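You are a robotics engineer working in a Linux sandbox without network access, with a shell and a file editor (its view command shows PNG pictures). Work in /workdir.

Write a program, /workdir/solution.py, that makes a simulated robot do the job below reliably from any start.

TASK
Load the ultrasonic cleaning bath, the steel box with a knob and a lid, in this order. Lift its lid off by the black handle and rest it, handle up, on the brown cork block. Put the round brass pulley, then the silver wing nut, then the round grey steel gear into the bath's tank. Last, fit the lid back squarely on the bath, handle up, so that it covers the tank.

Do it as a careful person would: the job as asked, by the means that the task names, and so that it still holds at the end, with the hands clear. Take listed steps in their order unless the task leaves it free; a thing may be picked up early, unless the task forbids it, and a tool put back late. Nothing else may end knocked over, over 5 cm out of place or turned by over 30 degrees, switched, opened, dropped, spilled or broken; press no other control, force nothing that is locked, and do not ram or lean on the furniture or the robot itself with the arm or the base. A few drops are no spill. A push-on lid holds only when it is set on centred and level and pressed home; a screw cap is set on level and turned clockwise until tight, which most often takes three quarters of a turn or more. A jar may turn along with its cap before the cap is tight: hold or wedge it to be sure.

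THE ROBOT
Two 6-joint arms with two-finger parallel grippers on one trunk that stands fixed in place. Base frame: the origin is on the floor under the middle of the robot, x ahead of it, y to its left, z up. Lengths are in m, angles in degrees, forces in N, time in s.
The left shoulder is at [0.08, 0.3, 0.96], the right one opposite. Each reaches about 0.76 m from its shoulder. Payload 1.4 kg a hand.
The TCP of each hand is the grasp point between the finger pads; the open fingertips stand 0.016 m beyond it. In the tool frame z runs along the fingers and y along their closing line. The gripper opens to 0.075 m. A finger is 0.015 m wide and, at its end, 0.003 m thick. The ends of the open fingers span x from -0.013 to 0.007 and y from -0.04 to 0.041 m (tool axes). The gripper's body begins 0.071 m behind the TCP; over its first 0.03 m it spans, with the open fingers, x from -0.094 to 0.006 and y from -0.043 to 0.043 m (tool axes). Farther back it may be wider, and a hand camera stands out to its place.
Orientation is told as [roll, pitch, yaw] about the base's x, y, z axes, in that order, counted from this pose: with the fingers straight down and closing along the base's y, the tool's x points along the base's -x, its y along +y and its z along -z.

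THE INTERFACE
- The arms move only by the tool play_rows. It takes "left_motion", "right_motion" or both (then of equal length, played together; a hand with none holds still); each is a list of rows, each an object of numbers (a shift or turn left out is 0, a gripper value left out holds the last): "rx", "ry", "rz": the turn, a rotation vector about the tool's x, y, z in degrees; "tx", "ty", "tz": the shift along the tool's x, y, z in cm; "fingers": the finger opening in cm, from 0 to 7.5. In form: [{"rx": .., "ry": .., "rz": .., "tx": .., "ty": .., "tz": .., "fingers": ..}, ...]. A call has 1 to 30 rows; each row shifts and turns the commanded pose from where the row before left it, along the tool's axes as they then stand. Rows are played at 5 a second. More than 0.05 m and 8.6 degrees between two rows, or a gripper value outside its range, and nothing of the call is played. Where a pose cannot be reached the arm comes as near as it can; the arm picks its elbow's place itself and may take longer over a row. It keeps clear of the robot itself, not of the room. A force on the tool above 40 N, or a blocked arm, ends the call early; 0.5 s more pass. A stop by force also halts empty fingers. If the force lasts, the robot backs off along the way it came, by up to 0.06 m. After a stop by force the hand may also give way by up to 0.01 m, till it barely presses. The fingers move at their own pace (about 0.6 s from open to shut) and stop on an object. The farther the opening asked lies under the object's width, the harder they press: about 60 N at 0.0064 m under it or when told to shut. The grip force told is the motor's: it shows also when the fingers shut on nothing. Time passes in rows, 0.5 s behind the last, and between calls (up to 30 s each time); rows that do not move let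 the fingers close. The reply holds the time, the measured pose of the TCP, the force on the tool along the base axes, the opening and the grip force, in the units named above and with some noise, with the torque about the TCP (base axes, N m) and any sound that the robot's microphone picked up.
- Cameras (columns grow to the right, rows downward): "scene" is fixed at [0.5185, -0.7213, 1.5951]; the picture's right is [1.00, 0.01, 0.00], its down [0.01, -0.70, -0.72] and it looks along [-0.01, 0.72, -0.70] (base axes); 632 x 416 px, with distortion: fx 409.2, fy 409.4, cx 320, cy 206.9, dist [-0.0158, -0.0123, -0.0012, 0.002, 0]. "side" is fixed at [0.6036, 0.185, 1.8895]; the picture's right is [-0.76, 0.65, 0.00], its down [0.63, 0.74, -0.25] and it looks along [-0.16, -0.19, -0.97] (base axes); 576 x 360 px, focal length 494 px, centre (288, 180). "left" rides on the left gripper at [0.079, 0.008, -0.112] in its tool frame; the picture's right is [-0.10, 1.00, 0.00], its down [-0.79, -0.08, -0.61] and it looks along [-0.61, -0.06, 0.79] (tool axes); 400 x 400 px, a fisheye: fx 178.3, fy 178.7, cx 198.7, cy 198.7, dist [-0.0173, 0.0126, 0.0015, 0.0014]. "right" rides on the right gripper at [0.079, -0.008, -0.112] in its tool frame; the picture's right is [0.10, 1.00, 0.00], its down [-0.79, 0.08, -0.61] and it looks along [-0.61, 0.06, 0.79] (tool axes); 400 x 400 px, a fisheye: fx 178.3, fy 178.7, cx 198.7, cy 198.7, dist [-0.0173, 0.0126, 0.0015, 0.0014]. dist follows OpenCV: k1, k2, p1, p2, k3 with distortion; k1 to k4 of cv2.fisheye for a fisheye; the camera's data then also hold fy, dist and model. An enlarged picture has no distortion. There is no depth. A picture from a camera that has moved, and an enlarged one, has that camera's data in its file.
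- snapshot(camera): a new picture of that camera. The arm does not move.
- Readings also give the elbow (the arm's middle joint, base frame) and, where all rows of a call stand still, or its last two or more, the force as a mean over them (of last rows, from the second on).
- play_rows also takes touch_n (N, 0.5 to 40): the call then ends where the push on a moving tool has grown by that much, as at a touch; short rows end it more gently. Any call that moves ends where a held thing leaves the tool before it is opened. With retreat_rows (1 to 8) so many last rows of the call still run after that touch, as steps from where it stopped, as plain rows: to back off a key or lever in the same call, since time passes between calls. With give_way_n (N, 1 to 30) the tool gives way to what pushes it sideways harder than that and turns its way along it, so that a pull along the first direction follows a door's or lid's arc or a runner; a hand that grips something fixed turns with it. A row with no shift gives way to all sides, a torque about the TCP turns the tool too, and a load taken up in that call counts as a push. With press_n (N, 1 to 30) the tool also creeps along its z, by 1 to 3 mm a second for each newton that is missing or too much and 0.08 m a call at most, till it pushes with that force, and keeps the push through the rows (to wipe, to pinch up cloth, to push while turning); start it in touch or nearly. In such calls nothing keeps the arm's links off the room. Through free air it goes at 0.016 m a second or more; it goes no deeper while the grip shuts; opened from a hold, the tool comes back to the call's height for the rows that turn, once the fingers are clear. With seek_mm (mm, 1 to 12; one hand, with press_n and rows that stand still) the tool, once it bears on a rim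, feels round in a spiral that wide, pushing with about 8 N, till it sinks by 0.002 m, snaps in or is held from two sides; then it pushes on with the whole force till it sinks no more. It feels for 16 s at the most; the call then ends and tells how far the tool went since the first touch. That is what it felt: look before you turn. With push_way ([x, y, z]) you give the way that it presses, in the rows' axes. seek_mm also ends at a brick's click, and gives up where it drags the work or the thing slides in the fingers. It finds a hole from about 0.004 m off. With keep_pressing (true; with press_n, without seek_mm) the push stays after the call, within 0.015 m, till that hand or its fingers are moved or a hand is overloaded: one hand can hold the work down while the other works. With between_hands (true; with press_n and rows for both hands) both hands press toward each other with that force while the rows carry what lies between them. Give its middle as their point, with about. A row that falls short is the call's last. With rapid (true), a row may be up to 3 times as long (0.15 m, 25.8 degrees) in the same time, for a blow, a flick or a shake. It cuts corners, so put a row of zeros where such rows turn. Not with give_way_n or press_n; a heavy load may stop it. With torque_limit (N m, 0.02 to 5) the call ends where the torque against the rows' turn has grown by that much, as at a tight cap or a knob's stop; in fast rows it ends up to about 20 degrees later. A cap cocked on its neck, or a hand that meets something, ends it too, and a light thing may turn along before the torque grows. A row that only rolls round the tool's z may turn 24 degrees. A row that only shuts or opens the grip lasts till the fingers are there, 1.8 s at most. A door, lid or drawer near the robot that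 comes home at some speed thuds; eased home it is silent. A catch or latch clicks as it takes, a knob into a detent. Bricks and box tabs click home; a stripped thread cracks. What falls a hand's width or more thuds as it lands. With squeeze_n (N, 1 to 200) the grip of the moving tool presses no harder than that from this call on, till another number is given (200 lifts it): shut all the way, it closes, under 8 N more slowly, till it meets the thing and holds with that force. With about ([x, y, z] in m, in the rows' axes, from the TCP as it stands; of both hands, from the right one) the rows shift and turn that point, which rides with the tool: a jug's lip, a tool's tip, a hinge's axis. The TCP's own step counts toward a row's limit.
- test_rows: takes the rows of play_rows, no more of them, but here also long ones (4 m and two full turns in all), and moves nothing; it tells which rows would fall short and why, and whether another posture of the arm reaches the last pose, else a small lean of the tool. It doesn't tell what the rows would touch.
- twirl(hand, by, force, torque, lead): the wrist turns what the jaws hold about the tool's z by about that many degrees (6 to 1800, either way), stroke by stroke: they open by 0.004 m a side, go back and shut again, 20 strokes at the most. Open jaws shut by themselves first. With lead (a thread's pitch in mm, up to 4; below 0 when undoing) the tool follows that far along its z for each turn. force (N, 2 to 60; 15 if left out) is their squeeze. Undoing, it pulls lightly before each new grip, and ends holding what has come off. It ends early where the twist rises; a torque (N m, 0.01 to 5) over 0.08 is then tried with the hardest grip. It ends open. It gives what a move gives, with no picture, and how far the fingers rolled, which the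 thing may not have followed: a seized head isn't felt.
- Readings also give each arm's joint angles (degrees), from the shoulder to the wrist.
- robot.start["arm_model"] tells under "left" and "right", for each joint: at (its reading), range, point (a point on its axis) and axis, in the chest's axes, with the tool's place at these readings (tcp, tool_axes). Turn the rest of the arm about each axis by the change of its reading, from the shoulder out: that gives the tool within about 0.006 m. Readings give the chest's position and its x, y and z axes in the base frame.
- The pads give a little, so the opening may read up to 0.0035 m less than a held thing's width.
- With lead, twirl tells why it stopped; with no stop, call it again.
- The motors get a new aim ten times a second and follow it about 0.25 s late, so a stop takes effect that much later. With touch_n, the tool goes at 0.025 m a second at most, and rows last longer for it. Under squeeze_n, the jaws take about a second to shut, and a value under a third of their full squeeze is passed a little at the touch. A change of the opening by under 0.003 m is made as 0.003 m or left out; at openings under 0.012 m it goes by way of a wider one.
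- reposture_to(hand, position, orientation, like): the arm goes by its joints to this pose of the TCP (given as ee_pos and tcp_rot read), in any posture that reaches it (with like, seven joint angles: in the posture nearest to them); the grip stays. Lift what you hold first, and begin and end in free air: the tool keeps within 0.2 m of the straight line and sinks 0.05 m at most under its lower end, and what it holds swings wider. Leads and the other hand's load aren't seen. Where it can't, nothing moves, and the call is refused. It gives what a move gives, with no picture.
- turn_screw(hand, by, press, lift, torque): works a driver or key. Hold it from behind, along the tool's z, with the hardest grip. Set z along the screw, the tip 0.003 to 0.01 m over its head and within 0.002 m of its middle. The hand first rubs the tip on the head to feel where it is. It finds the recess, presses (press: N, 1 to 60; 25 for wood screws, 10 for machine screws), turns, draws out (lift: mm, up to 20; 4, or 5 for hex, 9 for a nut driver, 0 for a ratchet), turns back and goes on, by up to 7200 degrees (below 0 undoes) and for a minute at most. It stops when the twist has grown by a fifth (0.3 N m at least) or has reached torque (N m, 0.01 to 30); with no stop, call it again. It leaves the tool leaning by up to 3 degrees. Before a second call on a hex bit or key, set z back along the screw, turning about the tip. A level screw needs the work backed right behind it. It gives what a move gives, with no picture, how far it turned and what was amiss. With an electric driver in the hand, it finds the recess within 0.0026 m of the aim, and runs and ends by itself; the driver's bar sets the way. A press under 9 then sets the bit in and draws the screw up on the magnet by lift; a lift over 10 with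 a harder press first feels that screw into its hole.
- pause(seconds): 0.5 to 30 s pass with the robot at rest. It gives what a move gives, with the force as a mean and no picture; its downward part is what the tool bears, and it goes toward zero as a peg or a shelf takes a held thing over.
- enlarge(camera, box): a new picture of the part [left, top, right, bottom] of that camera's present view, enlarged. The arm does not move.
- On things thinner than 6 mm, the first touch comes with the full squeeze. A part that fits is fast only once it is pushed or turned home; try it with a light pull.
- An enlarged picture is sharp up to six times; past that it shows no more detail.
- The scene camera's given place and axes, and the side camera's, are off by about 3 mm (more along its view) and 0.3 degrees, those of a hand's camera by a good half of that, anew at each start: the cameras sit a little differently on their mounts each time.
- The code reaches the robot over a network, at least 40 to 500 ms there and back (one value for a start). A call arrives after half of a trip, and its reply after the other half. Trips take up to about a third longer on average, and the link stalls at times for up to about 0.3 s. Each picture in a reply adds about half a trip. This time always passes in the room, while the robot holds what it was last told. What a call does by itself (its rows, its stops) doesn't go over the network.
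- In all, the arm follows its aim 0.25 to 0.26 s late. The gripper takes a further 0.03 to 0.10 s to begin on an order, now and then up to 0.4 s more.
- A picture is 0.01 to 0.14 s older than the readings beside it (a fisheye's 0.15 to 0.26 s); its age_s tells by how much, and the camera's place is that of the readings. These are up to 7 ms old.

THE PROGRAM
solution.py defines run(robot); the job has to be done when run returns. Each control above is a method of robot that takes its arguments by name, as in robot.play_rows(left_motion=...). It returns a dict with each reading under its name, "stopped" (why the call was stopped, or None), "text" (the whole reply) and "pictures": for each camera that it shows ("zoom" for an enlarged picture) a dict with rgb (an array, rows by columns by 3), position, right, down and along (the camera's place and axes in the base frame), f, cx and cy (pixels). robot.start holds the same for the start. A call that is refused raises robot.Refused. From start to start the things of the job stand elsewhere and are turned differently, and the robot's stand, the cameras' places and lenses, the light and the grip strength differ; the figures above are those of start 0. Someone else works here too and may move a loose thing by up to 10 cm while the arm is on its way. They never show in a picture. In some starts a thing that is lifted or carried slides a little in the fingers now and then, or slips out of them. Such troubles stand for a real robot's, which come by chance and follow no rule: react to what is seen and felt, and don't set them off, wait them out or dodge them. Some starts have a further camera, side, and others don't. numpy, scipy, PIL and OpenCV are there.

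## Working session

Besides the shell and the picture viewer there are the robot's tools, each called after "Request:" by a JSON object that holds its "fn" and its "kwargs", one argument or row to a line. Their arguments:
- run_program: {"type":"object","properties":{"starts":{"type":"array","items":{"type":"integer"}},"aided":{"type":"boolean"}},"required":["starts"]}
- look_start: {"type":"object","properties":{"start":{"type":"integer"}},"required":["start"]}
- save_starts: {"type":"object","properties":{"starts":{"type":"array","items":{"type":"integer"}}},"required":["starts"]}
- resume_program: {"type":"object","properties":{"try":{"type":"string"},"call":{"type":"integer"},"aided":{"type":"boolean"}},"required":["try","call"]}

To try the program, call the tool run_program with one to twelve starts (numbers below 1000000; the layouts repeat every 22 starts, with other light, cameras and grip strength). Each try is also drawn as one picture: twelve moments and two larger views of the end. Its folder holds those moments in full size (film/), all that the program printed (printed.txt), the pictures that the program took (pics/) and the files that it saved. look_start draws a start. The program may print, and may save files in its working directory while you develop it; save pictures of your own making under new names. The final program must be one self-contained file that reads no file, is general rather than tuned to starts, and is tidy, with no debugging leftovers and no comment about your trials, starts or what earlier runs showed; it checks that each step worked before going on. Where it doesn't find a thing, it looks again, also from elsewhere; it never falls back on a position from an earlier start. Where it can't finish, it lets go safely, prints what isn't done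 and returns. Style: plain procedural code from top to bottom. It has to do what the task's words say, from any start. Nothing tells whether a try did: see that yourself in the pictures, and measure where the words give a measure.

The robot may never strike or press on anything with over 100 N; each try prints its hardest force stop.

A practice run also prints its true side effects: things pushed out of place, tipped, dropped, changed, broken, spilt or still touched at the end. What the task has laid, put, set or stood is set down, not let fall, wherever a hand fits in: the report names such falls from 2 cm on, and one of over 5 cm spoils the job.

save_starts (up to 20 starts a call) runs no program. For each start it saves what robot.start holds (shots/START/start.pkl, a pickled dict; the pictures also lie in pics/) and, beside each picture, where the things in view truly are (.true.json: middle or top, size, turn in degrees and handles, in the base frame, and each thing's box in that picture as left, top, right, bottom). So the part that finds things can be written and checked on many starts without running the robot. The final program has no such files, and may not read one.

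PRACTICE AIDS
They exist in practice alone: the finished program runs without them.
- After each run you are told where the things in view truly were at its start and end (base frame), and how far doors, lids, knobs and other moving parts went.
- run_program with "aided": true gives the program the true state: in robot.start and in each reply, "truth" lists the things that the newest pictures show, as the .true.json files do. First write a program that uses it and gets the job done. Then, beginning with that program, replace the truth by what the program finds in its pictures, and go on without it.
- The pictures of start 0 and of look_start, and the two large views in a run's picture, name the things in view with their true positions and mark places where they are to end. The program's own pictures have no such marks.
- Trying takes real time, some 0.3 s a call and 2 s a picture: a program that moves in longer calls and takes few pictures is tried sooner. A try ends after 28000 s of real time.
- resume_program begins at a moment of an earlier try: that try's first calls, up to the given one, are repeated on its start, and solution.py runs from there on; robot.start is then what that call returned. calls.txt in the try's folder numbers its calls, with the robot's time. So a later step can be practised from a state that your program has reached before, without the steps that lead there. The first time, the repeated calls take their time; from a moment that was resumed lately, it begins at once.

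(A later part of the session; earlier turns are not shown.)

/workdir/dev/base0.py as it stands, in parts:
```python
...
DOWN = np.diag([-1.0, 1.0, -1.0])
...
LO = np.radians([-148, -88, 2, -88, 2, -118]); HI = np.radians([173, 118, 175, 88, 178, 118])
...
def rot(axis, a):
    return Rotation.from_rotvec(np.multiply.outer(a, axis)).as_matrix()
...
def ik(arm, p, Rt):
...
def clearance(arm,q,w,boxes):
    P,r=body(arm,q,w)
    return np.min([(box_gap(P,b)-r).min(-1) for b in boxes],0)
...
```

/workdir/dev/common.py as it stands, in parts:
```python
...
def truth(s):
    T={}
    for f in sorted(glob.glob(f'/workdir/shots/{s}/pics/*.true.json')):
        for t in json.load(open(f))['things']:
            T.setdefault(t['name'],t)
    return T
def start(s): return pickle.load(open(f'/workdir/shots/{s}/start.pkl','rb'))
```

```bash
cd /workdir; cat > dev/feas.py <<'E'
import sys; sys.path.insert(0,'/workdir/dev')
from base0 import *; from common import *
np.set_printoptions(linewidth=200,suppress=True)
rng=np.random.default_rng(0)
def cem(score,lo,hi,n=1500,it=8,first=6000):
    x=rng.uniform(lo,hi,(first,len(lo)))
    for i in range(it):
        s=score(x); top=x[np.argsort(-s)[:30]]
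        best,sb=top[0],s.max()
        x=np.clip(top[rng.integers(0,30,n)]+rng.multivariate_normal(np.zeros(len(lo)),np.cov(top.T)*0.5,n),lo,hi); x[:30]=top
    return best,sb
def tank(c,yaw):
    R=rot(Z,yaw); c=np.array([c[0],c[1],0.87])
    return [(c+R@[s*0.121,0,0],yaw,np.array([.014,.088,.09])) for s in(-1,1)]+[(c+R@[0,s*0.074,0],yaw,np.array([.135,.014,.09])) for s in(-1,1)]
def orient(x): return rot(Z,x[...,0])@rot(X,x[...,1])@rot(Y,-x[...,2])@DOWN
for s in map(int,sys.argv[1:]):
    b=truth(s)['ultrasonic bath']; c=np.array(b['centre']); yaw=np.radians(b['yaw']); boxes=tank(c,yaw)
    for arm in('right','left'):
        out=[]
        for drop in (0,0.015,0.03):
            def score(x):
                p=np.c_[x[:,3:5],np.full(len(x),0.879+drop)]@rot(Z,yaw).T+c*[1,1,0]; q,ok=ik(arm,p,orient(x))
                m=np.minimum(q-LO-np.radians([0,0,22,0,0,0]),HI-q).min(1)
                sc=np.full(len(x),-1.0); sc[ok]=np.minimum(clearance(arm,q[ok],0.044,boxes),(m[ok]-0.05)*0.1)
                return sc
            x,sc=cem(score,np.array([-3.1,-1,-0.7,-.09,-.045]),np.array([3.1,1,1,.09,.045]),n=400,it=10)
            out.append('%5.1f %s %s'%(sc*1000,np.degrees(x[:3]).round().astype(int),(x[3:]*1000).round().astype(int)))
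        print(s,arm[0],c[:2],' | '.join(out),flush=True)
E
time (python3 dev/feas.py 0 1 2 3 5 6 > /tmp/a & python3 dev/feas.py 7 9 10 11 16 19 >/tmp/b; wait; cat /tmp/a /tmp/b)
```

```text
0 r [0.602 0.01 ]   3.3 [-84  31  -7] [-12  23] |   8.4 [ 73 -13  57] [-65  22] |  12.8 [ 5 19 32] [25 -2]
0 l [0.602 0.01 ]   5.3 [-83  14  56] [69 16] |   7.0 [  2 -15  28] [-28  -6] |  13.9 [ -6 -15  32] [-23  -2]
1 r [0.552 0.01 ]   8.5 [79 -5 57] [-73  12] |   7.4 [ 3  8 29] [ 6 -3] |  20.3 [ 3  3 28] [34 -2]
1 l [0.552 0.01 ]   8.0 [-86  17   7] [-67  15] |  11.7 [ 0 -1 26] [-19  -6] |  21.3 [ 0  0 27] [-36  -3]
2 r [ 0.535 -0.033]  11.1 [75 -8  8] [65  7] |  10.4 [ 77 -11   1] [85 11] |  21.6 [-14   0  25] [20 -7]
2 l [ 0.535 -0.033]   5.8 [-103   24   -1] [-90  20] |   9.0 [-14  -2  26] [-34  -9] |  20.2 [-17  -3  29] [-33  -2]
3 r [ 0.552 -0.04 ]   9.5 [ 87 -16  10] [64 16] |  11.6 [ 0  0 25] [32 -7] |  21.6 [ 0  0 26] [19 -6]
3 l [ 0.552 -0.04 ]  10.7 [-82   6  54] [72  9] |   8.5 [-2 -7 28] [-41  -6] |  17.9 [-5 -7 30] [-32  -2]
5 r [0.512 0.08 ]   6.7 [ 87 -26   6] [-1 36] |  10.0 [88 -7 26] [38  7] |  18.8 [83 -5 29] [33  1]
5 l [0.512 0.08 ]  11.2 [-3 -6 -3] [71  5] |  10.9 [-91  -3  25] [30 -5] |  21.6 [-93   0  25] [20 -6]
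6 r [0.602 0.21 ] -12.0 [ 61 -48  48] [ 18 -45] | -11.7 [178 -57 -40] [ 77 -31] | -11.1 [-91  57 -25] [ 90 -44]
6 l [0.602 0.21 ]   9.7 [ 93 -18 -11] [46 18] |  10.5 [-1  1 24] [-10  -7] |  21.6 [ 0  0 25] [12 -7]
7 r [0.402 0.21 ]   7.0 [ 0 27  7] [ 13 -36] |  10.4 [78 -9 56] [-71  15] |  15.4 [ 7 12 31] [28 -3]
7 l [0.402 0.21 ]   9.6 [ 90  -6 -11] [90  3] |   9.7 [-89  -6  12] [-57  -6] |  21.6 [ 0  0 25] [ 7 -7]
9 r [ 0.607 -0.08 ]  10.4 [77 -5 57] [-71   9] |   9.3 [80 -3 57] [-75   5] |  18.8 [ 1  6 29] [33 -2]
9 l [ 0.607 -0.08 ] -11.0 [  9 -40  21] [ -2 -13] |  -0.0 [ -4 -20  38] [-29  -4] |   5.5 [ -4 -32  36] [-9 -1]
10 r [ 0.53  -0.143]  10.7 [ 92  -6 -17] [74  6] |  10.2 [90 -7  7] [45  7] |  21.7 [ 0  0 25] [-17  -7]
10 l [ 0.53  -0.143]  -0.5 [  0 -18  27] [-34 -17] |   5.8 [ -2 -30  24] [-12 -15] |  11.3 [ -5 -22  33] [-24  -2]
11 r [0.502 0.21 ] -10.0 [ 86 -23  33] [64  8] |  -0.2 [ 7 26 34] [ 23 -10] |   7.0 [ 0 38 29] [ 0 -7]
11 l [0.502 0.21 ]   9.7 [91  0 -9] [39  1] |   9.6 [-2 -3 22] [ -8 -15] |  21.6 [ 0  0 25] [ 1 -6]
16 r [ 0.552 -0.09 ]   6.2 [ 89 -10  10] [58  6] |  12.0 [ 0  0 25] [-21  -7] |  21.6 [ 0  0 25] [32 -7]
16 l [ 0.552 -0.09 ]   1.6 [  3 -22  20] [-21 -19] |   7.4 [ -2 -17  27] [-28  -8] |  13.3 [ -7 -16  32] [-26  -3]
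19 r [ 0.583 -0.017]   9.1 [ 89 -21  10] [76 21] |  10.1 [ 3  9 27] [33 -6] |  17.8 [ 9  6 30] [33 -2]
19 l [ 0.583 -0.017]   8.8 [-71   9  57] [64 17] |   9.8 [-74  12  52] [68 19] |  15.8 [ -4 -11  31] [-29  -3]
real	0m17.747s
user	0m32.516s
sys	0m1.089s
```

```bash
cd /workdir; ls; ls dev runs; cat dev/base0.py
```

```text
dev
pics
runs
shots
solution.py
start0
dev:
ba.py
base0.py
common.py
err.py
err2.py
err3.py
feas.py
gt.py
gt_007_start1.pkl
gt_007_start1b.pkl
gt_007_start3.pkl
gt_007_start3b.pkl
gt_007_start4.pkl
gt_007_start4b.pkl
m_scene0.jpg
m_scene1.jpg
m_side0.jpg
m_side1.jpg
mont.py
o.jpg
o2.jpg
o_007_start1.jpg
o_007_start3.jpg
o_007_start4.jpg
pnp.py

runs:
004_start0
005_start3
006_start3
007_start1
007_start3
007_start4
import numpy as np, cv2, pickle, json
from scipy.spatial.transform import Rotation
DOWN = np.diag([-1.0, 1.0, -1.0])
SIDE = {'left': 1.0, 'right': -1.0}
LO = np.radians([-148, -88, 2, -88, 2, -118]); HI = np.radians([173, 118, 175, 88, 178, 118])
UPPER, FORE, WRIST = 0.264, 0.2523, 0.074
KNUCKLE = np.array([-0.044, 0.0, -0.1663])
FORE_BEND = np.radians(13.75)
def rot(axis, a):
    return Rotation.from_rotvec(np.multiply.outer(a, axis)).as_matrix()
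X, Y, Z = np.eye(3)
def fk(arm, q):
    q = np.asarray(q, float); s = SIDE[arm]
    R = rot(Z, -s*q[..., 0])
    sh = np.array([0.06, 0.3*s, 0.96]) + R @ (0.02*X)
    el = sh + R @ rot(Y, q[..., 1]) @ (UPPER*Z)
    wr = el + R @ rot(Y, q[..., 1]+q[..., 2]-FORE_BEND) @ (FORE*Z)
    Rw = R @ rot(Y, q[..., 1]+q[..., 2]+q[..., 3]-np.pi)
    kn = wr - Rw @ (WRIST*Z)
    Rt = Rw @ rot(X, s*(q[..., 4]-np.pi/2)) @ rot(Z, s*q[..., 5]) @ DOWN
    return kn - Rt @ KNUCKLE, Rt, (sh, el, wr, kn, Rw)
def ik(arm, p, Rt):
    s = SIDE[arm]
    kn = p + Rt @ KNUCKLE - np.array([0.06, 0.3*s, 0.96])
    pan = np.arctan2(kn[..., 1], kn[..., 0])
    M = rot(Z, -pan) @ Rt @ DOWN
    pitch = np.arctan2(M[..., 0, 2], M[..., 2, 2]); yaw = -np.arcsin(np.clip(M[..., 1, 2],-1,1)); roll = np.arctan2(M[..., 1, 0], M[..., 1, 1])
    r = np.hypot(kn[..., 0], kn[..., 1]) - 0.02 + WRIST*np.sin(pitch); h = kn[..., 2] + WRIST*np.cos(pitch)
    c = (r*r+h*h-UPPER**2-FORE**2)/(2*UPPER*FORE)
    bend = np.arccos(np.clip(c, -1, 1))
    lift = np.arctan2(r, h) - np.arctan2(FORE*np.sin(bend), UPPER+FORE*np.cos(bend))
    el = bend+FORE_BEND
    q = np.stack([-s*pan, lift, el, pitch+np.pi-lift-el, s*yaw+np.pi/2, s*roll], -1)
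    return q, (np.abs(c) < 1) & np.all((q > LO) & (q < HI), -1)
def pose(r, arm):
    return np.array(r[arm+'_ee_pos']), Rotation.from_euler('xyz', r[arm+'_tcp_rot'], degrees=True).as_matrix() @ DOWN
def joints(r, arm):
    return np.radians(np.delete(r[arm+'_joint angles'], 2))
def rows_through(p, R, poses, step=0.04, turn=7.0):
    rows = []
    for p1, R1 in poses:
        v = Rotation.from_matrix(R.T @ R1).as_rotvec()
        n = max(1, int(np.ceil(max(np.linalg.norm(p1-p)/step, np.degrees(np.linalg.norm(v))/turn))))
        d = (p1-p)/n
        for _ in range(n):
            t = R.T @ d*100
            rows.append(dict(zip(('tx','ty','tz','rx','ry','rz'), map(float, np.r_[t, np.degrees(v)/n]))))
            R = R @ Rotation.from_rotvec(v/n).as_matrix()
        p = p1
    return rows
S = {}
def play(robot, arm, rows, **kw):
    for i in range(0, len(rows), 30):
        r = robot.play_rows(**{arm+'_motion': rows[i:i+30]}, **kw); S['r'] = r
        extra = [k for k in r if 'reach' in k or 'sound' in k]
        if extra: print('   NOTE', {k: r[k] for k in extra})
        if r['stopped']: print('   STOP', r['stopped']); break
    return r
def line(robot, arm, p, R, step=0.04, **kw):
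    return play(robot, arm, rows_through(*pose(S['r'], arm), [(np.array(p), R)], step), **kw)
def swing(robot, arm, p, R):
    q0 = joints(S['r'], arm); q1, ok = ik(arm, np.array(p), R)
    assert ok, np.degrees(q1)
    n = int(np.abs(q1-q0).max()/np.radians(5))+1
    P, Rs, _ = fk(arm, np.linspace(q0, q1, n+1)[1:])
    return play(robot, arm, rows_through(*pose(S['r'], arm), zip(P, Rs)))
def project(pic, P):
    d = (np.asarray(P)-pic['position']) @ np.array([pic['right'], pic['down'], pic['along']]).T
    x, y, z = np.moveaxis(d, -1, 0)
    if pic.get('model') == 'fisheye':
        r = np.hypot(x, y)+1e-12; t = np.arctan2(r, z); k = pic['dist']
        g = t*(1+k[0]*t**2+k[1]*t**4+k[2]*t**6+k[3]*t**8)/r; x, y = x*g, y*g
    else:
        x, y = x/z, y/z
        if 'dist' in pic:
            k1, k2, p1, p2, k3 = pic['dist']; r2 = x*x+y*y; g = 1+k1*r2+k2*r2**2+k3*r2**3
            x, y = x*g+2*p1*x*y+p2*(r2+2*x*x), y*g+p1*(r2+2*y*y)+2*p2*x*y
    return np.stack([pic['f']*x+pic['cx'], pic.get('fy', pic['f'])*y+pic['cy']], -1)
def zoom(robot, cam, P, pic=None):
    pic = pic or robot.start['pictures'][cam]
    uv = project(pic, P); h, w = pic['rgb'].shape[:2]
    a = np.clip(uv.min(0), 0, [w-9, h-9]); b = np.clip(uv.max(0), a+8, [w, h])
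    return robot.enlarge(camera=cam, box=[int(a[0]), int(a[1]), int(b[0]), int(b[1])])['pictures']['zoom']
def cube(c, r):
    return np.array(c)+np.array([[i, j, k] for i in (-1, 1) for j in (-1, 1) for k in (-1, 1)])*r
def tool(azim, tilt, roll):
    return rot(Z, np.radians(azim)) @ rot(Y, -np.radians(tilt)) @ rot(Z, np.radians(roll)) @ DOWN
def grasp(bar_yaw,beta,alpha): return rot(Z,np.radians(bar_yaw))@rot(X,np.radians(beta))@rot(Y,-np.radians(alpha))@DOWN
CMD = {}
def line(robot, arm, p, R, step=0.04, **kw):
    r = play(robot, arm, rows_through(*CMD.get(arm, pose(S['r'], arm)), [(np.array(p), R)], step), **kw)
    CMD[arm] = pose(r, arm) if r['stopped'] else (np.array(p), R)
    return r
def swing(robot, arm, p, R):
    c = CMD.get(arm, pose(S['r'], arm))
    q0, _ = ik(arm, *c); q1, ok = ik(arm, np.array(p), R)
    assert ok, np.degrees(q1)
    n = int(np.abs(q1-q0).max()/np.radians(5))+1
    P, Rs, _ = fk(arm, np.linspace(q0, q1, n+1)[1:])
    r = play(robot, arm, rows_through(*c, zip(P, Rs)))
    CMD[arm] = pose(r, arm) if r['stopped'] else (np.array(p), R)
    return r
def show(arm,tag):
    r=S['r']; p,R=pose(r,arm); c=CMD.get(arm,(p,R))
    print(tag,r['time_s'],p,'lag',((p-c[0])*1000).round(1),np.degrees(Rotation.from_matrix(R@c[1].T).as_rotvec()).round(1),r[arm+'_joint angles'],r[arm+'_contact_force'],r[arm+'_gripper_width'],r[arm+'_grasp_force'])
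def true(r,name):
    return next((t for t in r['truth'] if t['name']==name),None)
BENCH=0.78
def strip(corners, closed=True, gap=0.009):
    c=np.array(corners,float); ends=np.roll(c,-1,0) if closed else c[1:]
    return np.vstack([np.linspace(a,b,int(np.linalg.norm(b-a)/gap)+2) for a,b in zip(c,ends)])
def hand_balls(w):
    parts=[]
    for s in (-1,1):
        a,b,c=s*w/2,s*(w/2+0.003),s*(w/2+0.027)
        parts+= [strip([(0.008,c,-0.05),(0.004,b,0.016),(-0.012,b,0.016),(-0.05,s*(w/2+0.017),-0.028),(-0.09,c,-0.046)]),
                 strip([(0.008,a,-0.05),(0.004,a,0.016),(-0.012,a,0.016),(-0.05,a,-0.028),(-0.094,a,-0.046)],False)]
    y=max(0.047,w/2+0.025)
    for z,y in ((-0.057,y),(-0.08,0.045)):
        parts.append(strip([(0.008,y,z),(-0.096,y,z),(-0.096,-y,z),(0.008,-y,z)]))
    pts=np.vstack(parts); balls=[np.c_[pts,np.zeros(len(pts))]]
    balls+=[strip([(-0.044,0,-0.1,0.031),(-0.044,0,-0.17,0.032)],False,0.015),strip([(-0.01,0,-0.117,0.008),(0.08,0,-0.117,0.012)],False),[(0.086,0,-0.118,0.022),(-0.082,0,-0.088,0.018)]]
    return np.vstack(balls)
def body(arm,q,w):
    p,R,(sh,el,wr,kn,Rw)=fk(arm,q); hb=hand_balls(w)
    hand=p[...,None,:]+hb[:,:3]@np.swapaxes(R,-1,-2)
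    t=np.linspace(0,1,7)[:,None]
    links=np.concatenate([sh[...,None,:]+t[2:]*(el-sh)[...,None,:],el[...,None,:]+t*(wr-el)[...,None,:],(kn+Rw@(0.06*X))[...,None,:]],-2)
    return np.concatenate([hand,links],-2),np.r_[hb[:,3],np.full(12,0.05),0.042]
def box_gap(P,box):
    c,yaw,half=box
    d=np.abs((P-c)@rot(Z,yaw))-half
    return np.linalg.norm(np.maximum(d,0),axis=-1)+np.minimum(d.max(-1),0)
def clearance(arm,q,w,boxes):
    P,r=body(arm,q,w)
    return np.min([(box_gap(P,b)-r).min(-1) for b in boxes],0)
TRUNK=(np.array([0,0,0.5]),0,np.array([0.125,0.45,0.42]))
def slab(top): return (np.array([1.2,0,top-0.5]),0,np.array([1.0,2,0.5]))
```

```bash
cd /workdir; cat dev/common.py dev/gt.py dev/ba.py; sed -n '/^def run/,$p' solution.py
```

```text
import json,pickle,glob,os,numpy as np,cv2
def truth(s):
    T={}
    for f in sorted(glob.glob(f'/workdir/shots/{s}/pics/*.true.json')):
        for t in json.load(open(f))['things']:
            T.setdefault(t['name'],t)
    return T
def start(s): return pickle.load(open(f'/workdir/shots/{s}/start.pkl','rb'))
import sys; sys.path.insert(0,'/workdir/dev')
from base0 import *
from scipy.optimize import least_squares
from scipy.ndimage import map_coordinates
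def outline(c,yaw,a,b,z,gap=0.008):
    R=rot(Z,np.radians(yaw)); P=[];N=[]
    for n,t,h,l in ((X,Y,a,b),(-X,Y,a,b),(Y,X,b,a),(-Y,X,b,a)):
        for s in np.arange(-l+gap/2,l,gap): P.append(R@(n*h+t*s)+[c[0],c[1],z]); N.append((R@t,R@n))
    N=np.array(N); return np.array(P),N[:,0],N[:,1]
def cam_R(pic): return np.array([pic['right'],pic['down'],pic['along']]).T
def proj_x(pic,P,x):
    # x: (...,6) rotation about camera (base axes), shift
    Rm=Rotation.from_rotvec(x[...,:3]).as_matrix()
    Q=(P-(pic['position']+x[...,None,3:]))@Rm+pic['position']
    return project(pic,Q)
def handmask(pic,arm,r):
    p,R=pose(r,arm); hb=hand_balls(r[arm+'_gripper_width']); m=np.zeros((400,400),np.uint8)
    pts=hb[hb[:,3]==0,:3]
    for sel in (pts[(pts[:,1]>0)&(pts[:,2]>-0.052)],pts[(pts[:,1]<0)&(pts[:,2]>-0.052)],pts[pts[:,2]<-0.04]):
        cv2.fillConvexPoly(m,cv2.convexHull(project(pic,p+sel@R.T).astype(np.int32)),1)
    m[290:,140:270]=1
    yy,xx=np.mgrid[:400,:400]; m[np.hypot(xx-199,yy-199)>194]=1
    return cv2.dilate(m,np.ones((9,9),np.uint8))>0
def samp(im,uv):
    uv=uv.astype(np.float32); sh=uv.shape[:-1]; u=uv.reshape(-1,sh[-1],2)
    return cv2.remap(im,u[...,0],u[...,1],cv2.INTER_LINEAR,borderValue=0).reshape(sh+im.shape[2:])
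def fit(pic,arm,r,T,x0=np.zeros(6),s0=1.0,seed=0):
    rng=np.random.default_rng(seed)
    l=T['bath lid']; k=T['sanding block']
    P,Tn,N=outline(l['centre'],l['yaw'],.131,.084,.963)
    Pb,Tb,Nb=outline(k['centre'],k['yaw'],.055,.031,.81)
    b=T['ultrasonic bath']; bb=(np.array(b['centre']),np.radians(b['yaw']),np.array([.135,.1,.09]))
    vis=np.array([box_gap(np.linspace(p,pic['position'],40),bb).min()>0 for p in Pb])
    far=((Pb-pic['position'])*Nb).sum(1)>0
    Pb=Pb.copy(); Pb[~far,2]=0.78
    H=np.array(l['centre'])*[1,1,0]+strip([(-.036,0,.964),(-.036,0,.978),(-.027,0,.9865),(.027,0,.9865),(.036,0,.978),(.036,0,.964)],False,0.005)@rot(Z,np.radians(l['yaw'])).T
    P=np.vstack([P,Pb[vis]]);Tn=np.vstack([Tn,Tb[vis]]);N=np.vstack([N,Nb[vis]])
    g=np.log(pic['rgb'][...,0].astype(np.float32)+15); m=handmask(pic,arm,r)
    mean=x0.copy(); cov=np.diag(np.r_[[0.05]*3,[0.015]*3]**2)*s0**2; pri=np.r_[[0.07]*3,[0.02]*3]
    for sig,n in ((4,6000),(3,3000),(3,2000),(2,2000),(2,1000),(1.5,1000),(1,1000),(1,1000),(0.7,1000),(0.7,1000),(0.7,1000),(0.7,1000)):
        gb=cv2.GaussianBlur(g,(0,0),sig); G=np.dstack([cv2.Sobel(gb,-1,1,0)/8,cv2.Sobel(gb,-1,0,1)/8])*sig*2.5; G[m]=0
        D=(cv2.GaussianBlur(g,(0,0),sig*2+3)-cv2.GaussianBlur(g,(0,0),max(sig,1)))*sig; D[m]=0
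        x=rng.multivariate_normal(mean,cov,n); x[0]=mean
        uv=proj_x(pic,P,x); t=proj_x(pic,P+Tn*0.002,x)-uv; t/=np.linalg.norm(t,axis=-1,keepdims=True)
        nn=np.stack([t[...,1],-t[...,0]],-1); o=proj_x(pic,P+N*0.002,mean[None])-proj_x(pic,P,mean[None]); nn*=np.sign((nn[:1]*o).sum(-1))[...,None]
        gg=samp(G,uv); e=-(gg*nn).sum(-1)-np.abs((gg*t).sum(-1))
        s=np.tanh(np.maximum(e,0)/0.8).sum(-1)+1.5*np.tanh(np.maximum(samp(D,proj_x(pic,H,x)),0)/0.8).sum(-1)-1.0*((x/pri)**2).sum(-1)
        top=x[np.argsort(-s)[:40]]; mean=top[:15].mean(0); cov=np.cov(top.T)*1.5+1e-10*np.eye(6)
    return mean,s.max(),np.vstack([P,H])
if __name__=='__main__':
  from mont import mont
  for run in sys.argv[1:]:
    T,log=pickle.load(open(f'/workdir/runs/{run}/log.pkl','rb')); out=[]; ims=[]
    for e in log[2:]:
        arm,pic,r=e[:3]
        x,s,P=max((fit(pic,arm,r,T,seed=i) for i in range(2)),key=lambda a:a[1]); out.append((arm,x,s,pic,r,e[3]))
        im=pic['rgb'][:,:,::-1].copy()
        for u,v in proj_x(pic,P,x[None])[0]: im[int(np.clip(round(v),0,399)),int(np.clip(round(u),0,399))]=(0,0,255)
        ims.append(im[:300])
    pickle.dump(out,open(f'/workdir/dev/gt_{run}.pkl','wb')); mont(ims[::2][:12],f'/workdir/dev/o_{run}.jpg',4)
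import sys; sys.path.insert(0,'/workdir/dev')
from base0 import *
from gt import proj_x,cam_R,handmask
import itertools, scipy.sparse as sp, scipy.sparse.linalg as spl
np.set_printoptions(linewidth=200,suppress=True)
def rays(pic,uv):
    x=(uv[:,0]-pic['cx'])/pic['f']; y=(uv[:,1]-pic['cy'])/pic['fy']; r=np.hypot(x,y)+1e-12; k=pic['dist']; t=r.copy()
    for _ in range(8): t=r/(1+k[0]*t**2+k[1]*t**4+k[2]*t**6+k[3]*t**8)
    return np.c_[np.sin(t)*x/r,np.sin(t)*y/r,np.cos(t)]
def run(name):
    V=pickle.load(open(f'/workdir/dev/gt_{name}.pkl','rb')); sift=cv2.SIFT_create(contrastThreshold=0.015,enable_precise_upscale=True); F=[]
    for arm,x,s,pic,r,cmd in V:
        g=cv2.cvtColor(pic['rgb'],cv2.COLOR_RGB2GRAY); g=(255*(g/255.)**0.7).astype(np.uint8)
        m=~(cv2.dilate(handmask(pic,arm,r).astype(np.uint8),np.ones((7,7),np.uint8))>0)
        k,d=sift.detectAndCompute(g,m.astype(np.uint8)); d=np.sqrt(d/d.sum(1,keepdims=True))
        F.append((rays(pic,np.array([a.pt for a in k])),d))
    R=np.array([Rotation.from_rotvec(v[1][:3]).as_matrix()@cam_R(v[3]) for v in V]); C=np.array([v[3]['position']+v[1][3:] for v in V])
    R0,C0=R.copy(),C.copy(); M=[]
    for i,j in itertools.combinations(range(len(V)),2):
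        Sm=F[i][1]@F[j][1].T; a=Sm.argmax(1); b=Sm.argmax(0); top=np.sort(Sm,1)[:,-2:]; d=np.sqrt(np.maximum(2-2*top,1e-9))
        for u in np.nonzero((b[a]==np.arange(len(a)))&(d[:,1]<0.8*d[:,0]))[0]: M.append((i,j,*F[i][0][u],*F[j][0][a[u]]))
    M=np.array(M); I,J=M[:,0].astype(int),M[:,1].astype(int); n=len(V)
    def epi(R,C):
        a=np.einsum('nij,nj->ni',R[I],M[:,2:5]); b=np.einsum('nij,nj->ni',R[J],M[:,5:8]); t=C[J]-C[I]
        return (np.cross(a,b)*t).sum(1)/np.sqrt((np.cross(t,a)**2).sum(1)+(np.cross(t,b)**2).sum(1))
    for sc in [0.03]*3+[0.015]*3+[0.008]*4+[0.004]*5+[0.003]*8:
        e=epi(R,C); Jm=np.zeros((len(M),6*n))
        for v in range(n):
            for k in range(6):
                R2,C2=R.copy(),C.copy()
                if k<3: R2[v]=rot(np.eye(3)[k],1e-5)@R[v]
                else: C2[v,k-3]+=1e-5
                Jm[:,6*v+k]=(epi(R2,C2)-e)/1e-5
        w=1/(1+(e/sc)**2)**2/(sc*1.0)**2
        pe=np.c_[Rotation.from_matrix(R@np.swapaxes(R0,1,2)).as_rotvec(),C-C0].ravel(); ps=np.tile([0.015]*3+[0.005]*3,n); pw=1/ps**2/(1+(pe/ps/2)**2)
        H=Jm.T@(Jm*w[:,None])+np.diag(pw); d=-np.linalg.solve(H,Jm.T@(w*e)+pw*pe).reshape(n,6)
        R=Rotation.from_rotvec(d[:,:3]).as_matrix()@R; C=C+d[:,3:]
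    inl=np.abs(e)<0.005; cnt=np.bincount(np.r_[I[inl],J[inl]],minlength=n); sd=np.sqrt(np.diag(np.linalg.inv(H))).reshape(n,6)
    print(name,len(M),inl.sum(),np.median(np.abs(e[inl])),cnt,(sd[:,3:].max(1)*1000).round(1))
    out=[(v[0],np.r_[Rotation.from_matrix(R[i]@cam_R(v[3]).T).as_rotvec(),C[i]-v[3]['position']],cnt[i]/4,*v[3:]) for i,v in enumerate(V)]
    pickle.dump(out,open(f'/workdir/dev/gt_{name}b.pkl','wb'))
for a in sys.argv[1:]: run(a)
def run(robot):
    S['r']=robot.start; log=[]; rng=np.random.default_rng(int(robot.start['pictures']['scene']['position'][0]*1e4)%1000)
    T={t['name']:t for t in robot.start['truth']}
    b=T['ultrasonic bath']; c=np.array(b['centre']); yaw=np.radians(b['yaw'])
    boxes=[(c+[0,0,0.015],yaw,np.array([0.135,0.1,0.105])),slab(0.81),TRUNK,(np.array([c[0]+0.45,0,1]),0,np.array([0.3,2,0.5])),(np.array([0.6,c[1]+0.9,0.8]),0,np.array([0.3,0.3,0.15])),(np.array([0.7,c[1]-0.85,0.8]),0,np.array([0.3,0.3,0.15]))]
    for arm in ('left','right'):
        r=robot.snapshot(camera=arm); log.append((arm,r['pictures'][arm],S['r']))
        p,R=pose(S['r'],arm)
        if p[2]<0.95: line(robot,arm,[min(p[0],0.33),p[1],0.97],DOWN)
        swing(robot,arm,*fk(arm,np.radians([-30,-20,110,60,90,0]))[:2])
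    for arm in ('left','right'):
        s=SIDE[arm]
        q=np.radians(rng.uniform([-20,-30,30,-60,40,-100],[70,70,130,85,140,100],(40000,6)))
        p,R,_=fk(arm,q); cam=p+R@[0.079,0,-0.112]; d=np.einsum('nji,nj->ni',R,c+[0,0,0.09]-cam); dist=np.linalg.norm(d,axis=1); d/=dist[:,None]
        ok=(d@[-0.2,0,0.98]>0.8)&(dist<0.42)&(cam[:,2]>1.03)&(R[:,2,2]<-0.35)&(p[:,1]*s>-0.1)
        q=q[ok]; q=q[clearance(arm,q,0.075,boxes)>0.04]
        home=np.radians([-30,-20,110,60,90,0]); cur=home; n=0
        for g in list(q):
            if clearance(arm,np.linspace(cur,g,15),0.075,boxes).min()<0.035 or clearance(arm,np.linspace(home,g,15),0.075,boxes).min()<0.035: continue
            swing(robot,arm,*fk(arm,g)[:2]); S['r']=robot.pause(seconds=0.5); show(arm,'view'); cur=g
            r=robot.snapshot(camera=arm); log.append((arm,r['pictures'][arm],S['r'],CMD[arm])); n+=1
            if n==14: break
        swing(robot,arm,*fk(arm,home)[:2])
    pickle.dump((T,log),open('log.pkl','wb'))
```

```bash
cd /workdir; ls runs/006_start3/pics runs/006_start3 shots/0/pics; python3 - <<'E'
import sys; sys.path.insert(0,'dev')
from common import *
for s in range(22):
    T=truth(s); st=start(s)
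    f=lambda n:( '%.3f,%.3f,%4d'%(*T[n]['centre'][:2],T[n]['yaw']) if n in T else '-'*17)
    print(s,*[f(n) for n in ['ultrasonic bath','sanding block','brass pulley','wing nut','steel gear']],sep=' | ')
print(json.dumps(truth(0))[:3000])
E
```

```text
runs/006_start3:
calls.txt
film
film.png
log.pkl
pics
printed.txt
solution.py

runs/006_start3/pics:
000_left.json
000_left.png
000_right.json
000_right.png
000_scene.json
000_scene.png
000_side.json
000_side.png
006_zoom.json
006_zoom.png
007_zoom.json
007_zoom.png
008_left.json
008_left.png
011_zoom.json
011_zoom.png
012_zoom.json
012_zoom.png
013_left.json
013_left.png
016_zoom.json
016_zoom.png
017_zoom.json
017_zoom.png
018_left.json
018_left.png
020_zoom.json
020_zoom.png
021_zoom.json
021_zoom.png
022_left.json
022_left.png
025_zoom.json
025_zoom.png
026_zoom.json
026_zoom.png
027_left.json
027_left.png
030_zoom.json
030_zoom.png
031_zoom.json
031_zoom.png
032_left.json
032_left.png
033_zoom.json
033_zoom.png
034_zoom.json
034_zoom.png
035_left.json
035_left.png
039_zoom.json
039_zoom.png
040_zoom.json
040_zoom.png
041_right.json
041_right.png
044_zoom.json
044_zoom.png
046_zoom.json
046_zoom.png
047_right.json
047_right.png

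shots/0/pics:
000_left.json
000_left.png
000_left.true.json
000_right.json
000_right.png
000_right.true.json
000_scene.json
000_scene.png
000_scene.true.json
000_side.json
000_side.png
000_side.true.json
0 | 0.602,0.010, -90 | 0.541,0.220, -99 | 0.630,-0.264,  68 | 0.533,-0.197,-122 | 0.606,-0.343, -12
1 | 0.552,0.010, -90 | 0.508,0.255, 136 | 0.551,-0.342, -29 | 0.540,-0.291,-143 | 0.617,-0.321,  79
2 | 0.535,-0.033,-104 | 0.470,0.201,  27 | 0.640,-0.331, 153 | 0.499,-0.375,-168 | 0.471,-0.218, -95
3 | 0.552,-0.040, -90 | 0.495,0.188, -79 | 0.552,-0.378,  32 | 0.493,-0.280, -11 | 0.484,-0.378, 103
4 | 0.552,-0.040, -90 | 0.512,0.255,  11 | 0.620,-0.310, 105 | 0.503,-0.311, -87 | 0.563,-0.330, -88
5 | 0.512,0.080, 177 | 0.463,0.355,-116 | 0.634,-0.351, 116 | 0.470,-0.168, 141 | 0.527,-0.247, -94
6 | 0.602,0.210, -90 | 0.568,0.536,-159 | 0.626,-0.115,-138 | 0.474,0.139, 150 | 0.631,0.019, 154
7 | 0.402,0.210, -90 | 0.372,0.490, 132 | 0.483,-0.201, -40 | 0.319,0.050, 159 | 0.479,-0.082,  79
8 | 0.402,0.210, -90 | 0.306,0.438,  15 | 0.487,-0.007, -33 | 0.271,0.017,-103 | 0.383,0.023,-114
9 | 0.607,-0.080, -94 | 0.525,0.236, 151 | 0.565,-0.373,  87 | 0.506,-0.422,  34 | 0.502,-0.349, -21
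10 | 0.530,-0.143, -90 | 0.477,0.118,  99 | 0.578,-0.484, 177 | 0.421,-0.320, 129 | 0.507,-0.390, -70
11 | 0.502,0.210, -90 | 0.386,0.413,  91 | 0.488,-0.100, 157 | 0.380,0.101, -33 | 0.453,0.028,-119
12 | 0.552,0.010, -90 | 0.473,0.219, -39 | 0.583,-0.264,  66 | 0.441,-0.308,  -9 | 0.534,-0.335,-158
13 | 0.602,0.010, -90 | 0.569,0.275, 155 | 0.700,-0.286,  17 | 0.476,-0.247, -72 | 0.536,-0.275, 178
14 | 0.602,0.010, -90 | 0.509,0.331,  47 | 0.690,-0.240, 154 | 0.478,-0.253,  50 | 0.576,-0.299, -97
15 | 0.552,-0.040, -90 | 0.523,0.247, -93 | 0.640,-0.375,-101 | 0.424,-0.199, -96 | 0.459,-0.352,-177
16 | 0.552,-0.090, -90 | 0.457,0.199,  16 | 0.621,-0.494, -59 | 0.505,-0.285, -71 | 0.530,-0.442, -16
17 | 0.602,0.010, -90 | 0.562,0.303,-134 | 0.693,-0.209,-165 | 0.548,-0.309, -52 | 0.696,-0.313, -15
18 | 0.552,-0.040, -90 | 0.462,0.263, 172 | 0.505,-0.345,  58 | 0.422,-0.147,-158 | 0.516,-0.265,  -1
19 | 0.583,-0.017, -87 | 0.511,0.286,  11 | 0.576,-0.337,-118 | 0.479,-0.208,  44 | 0.574,-0.397, -75
20 | 0.552,-0.090, -90 | 0.492,0.238,-144 | 0.573,-0.425,  95 | 0.524,-0.374,   7 | 0.424,-0.356, 170
21 | 0.552,-0.040, -90 | 0.464,0.165, -91 | 0.612,-0.366,  33 | 0.441,-0.383, 179 | 0.427,-0.285, -87
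{"bath lid": {"name": "bath lid", "centre": [0.59, 0.01, 0.976], "size": [0.262, 0.168, 0.031], "yaw": -90.0, "tilt": 0, "foot_top_z": [0.96, 0.991], "handles": [[0.59, 0.01, 0.986]], "box": [5, 277, 138, 349]}, "sanding block": {"name": "sanding block", "centre": [0.541, 0.22, 0.795], "size": [0.11, 0.062, 0.03], "yaw": -99.0, "tilt": 0, "foot_top_z": [0.78, 0.81], "box": [158, 210, 193, 245]}, "brass pulley": {"name": "brass pulley", "centre": [0.63, -0.264, 0.79], "size": [0.033, 0.033, 0.021], "yaw": 68.0, "tilt": 0, "foot_top_z": [0.78, 0.801]}, "wing nut": {"name": "wing nut", "centre": [0.533, -0.197, 0.79], "size": [0.038, 0.012, 0.019], "yaw": -122.0, "tilt": 0, "foot_top_z": [0.78, 0.799], "box": [20, 223, 31, 233]}, "steel gear": {"name": "steel gear", "centre": [0.606, -0.343, 0.789], "size": [0.038, 0.038, 0.018], "yaw": -12.0, "tilt": 0, "foot_top_z": [0.78, 0.798], "box": [15, 236, 24, 248]}, "ultrasonic bath": {"name": "ultrasonic bath", "centre": [0.602, 0.01, 0.87], "size": [0.27, 0.176, 0.18], "yaw": -90.0, "tilt": 0, "foot_top_z": [0.78, 0.96], "box": [-4, 211, 146, 336]}, "ultrasonic bath power button": {"name": "ultrasonic bath power button", "centre": [0.512, -0.085, 0.806], "handles": [[0.51, -0.085, 0.806]], "moves": "slides", "axis": [1.0, 0.0, 0.0], "now": -0.0, "shut_open": [0.0, 0.002], "box": [37, 224, 43, 230]}, "ultrasonic bath timer knob": {"name": "ultrasonic bath timer knob", "centre": [0.506, -0.024, 0.812], "handles": [[0.504, -0.024, 0.812]], "moves": "turns", "axis": [1.0, 0.0, 0.0], "pivot": [0.514, -0.024, 0.812], "now": 0.0, "shut_open": [0.0, 270.0], "box": [46, 220, 58, 234]}, "large screwdriver": {"name": "large screwdriver", "centre": [0.594, 0.593, 0.792], "size": [0.15, 0.025, 0.023], "yaw": -112.0, "tilt": 0, "foot_top_z":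 [0.78, 0.803], "box": [311, 212, 349, 231]}, "bath plug": {"name": "bath plug", "centre": [0.702, -0.144, 0.8], "size": [0.034, 0.036, 0.041], "yaw": -85.0, "tilt": 5, "foot_top_z": [0.779, 0.822]}, "t-handle key": {"name": "t-handle key", "centre": [0.645, 0.535, 0.784], "size": [0.1, 0.06, 0.013], "yaw": -35.0, "tilt": 3, "foot_top_z": [0.775, 0.793], "box": [307, 225, 320, 238]}, "digital scale tare button": {"name": "digital scale tare button", "centre": [0.759, -0.28, 0.799], "handles": [[0.759, -0.28, 0.801]], "moves": "slides", "axis": [0.0, 0.0, -1.0], "now": -0.0, "shut_open": [0.0, 0.002]}, "bath cord": {"name": "bath cord", "centre": [0.696, -0.095, 0.794], "corners": [[0.701, -0.023, 0.796], [0.69, -0.02, 0.801], [0.666, -0.147, 0.813], [0.702, -0.14, 0.789]], "top_z": 0.814}, "sheet offcut": {"name": "sheet offcut", "centre": [0.746, 0.455, 0.781], "size": [0.042, 0.049, 0.003], "yaw": -90.0, "tilt": 0, "foot_top_z": [0.78, 0.783]}, "small screwdriver": {"name": "small screwdriver", "centre": [0.589, 0.656, 0.786], "size": [0.088, 0.012, 0.012], "yaw": -128.0, "tilt": 0, "foot_top_z": [0.78, 0.792], "box": [343, 208, 355, 223]}, "aluminium bar": {"name": "aluminium b
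```

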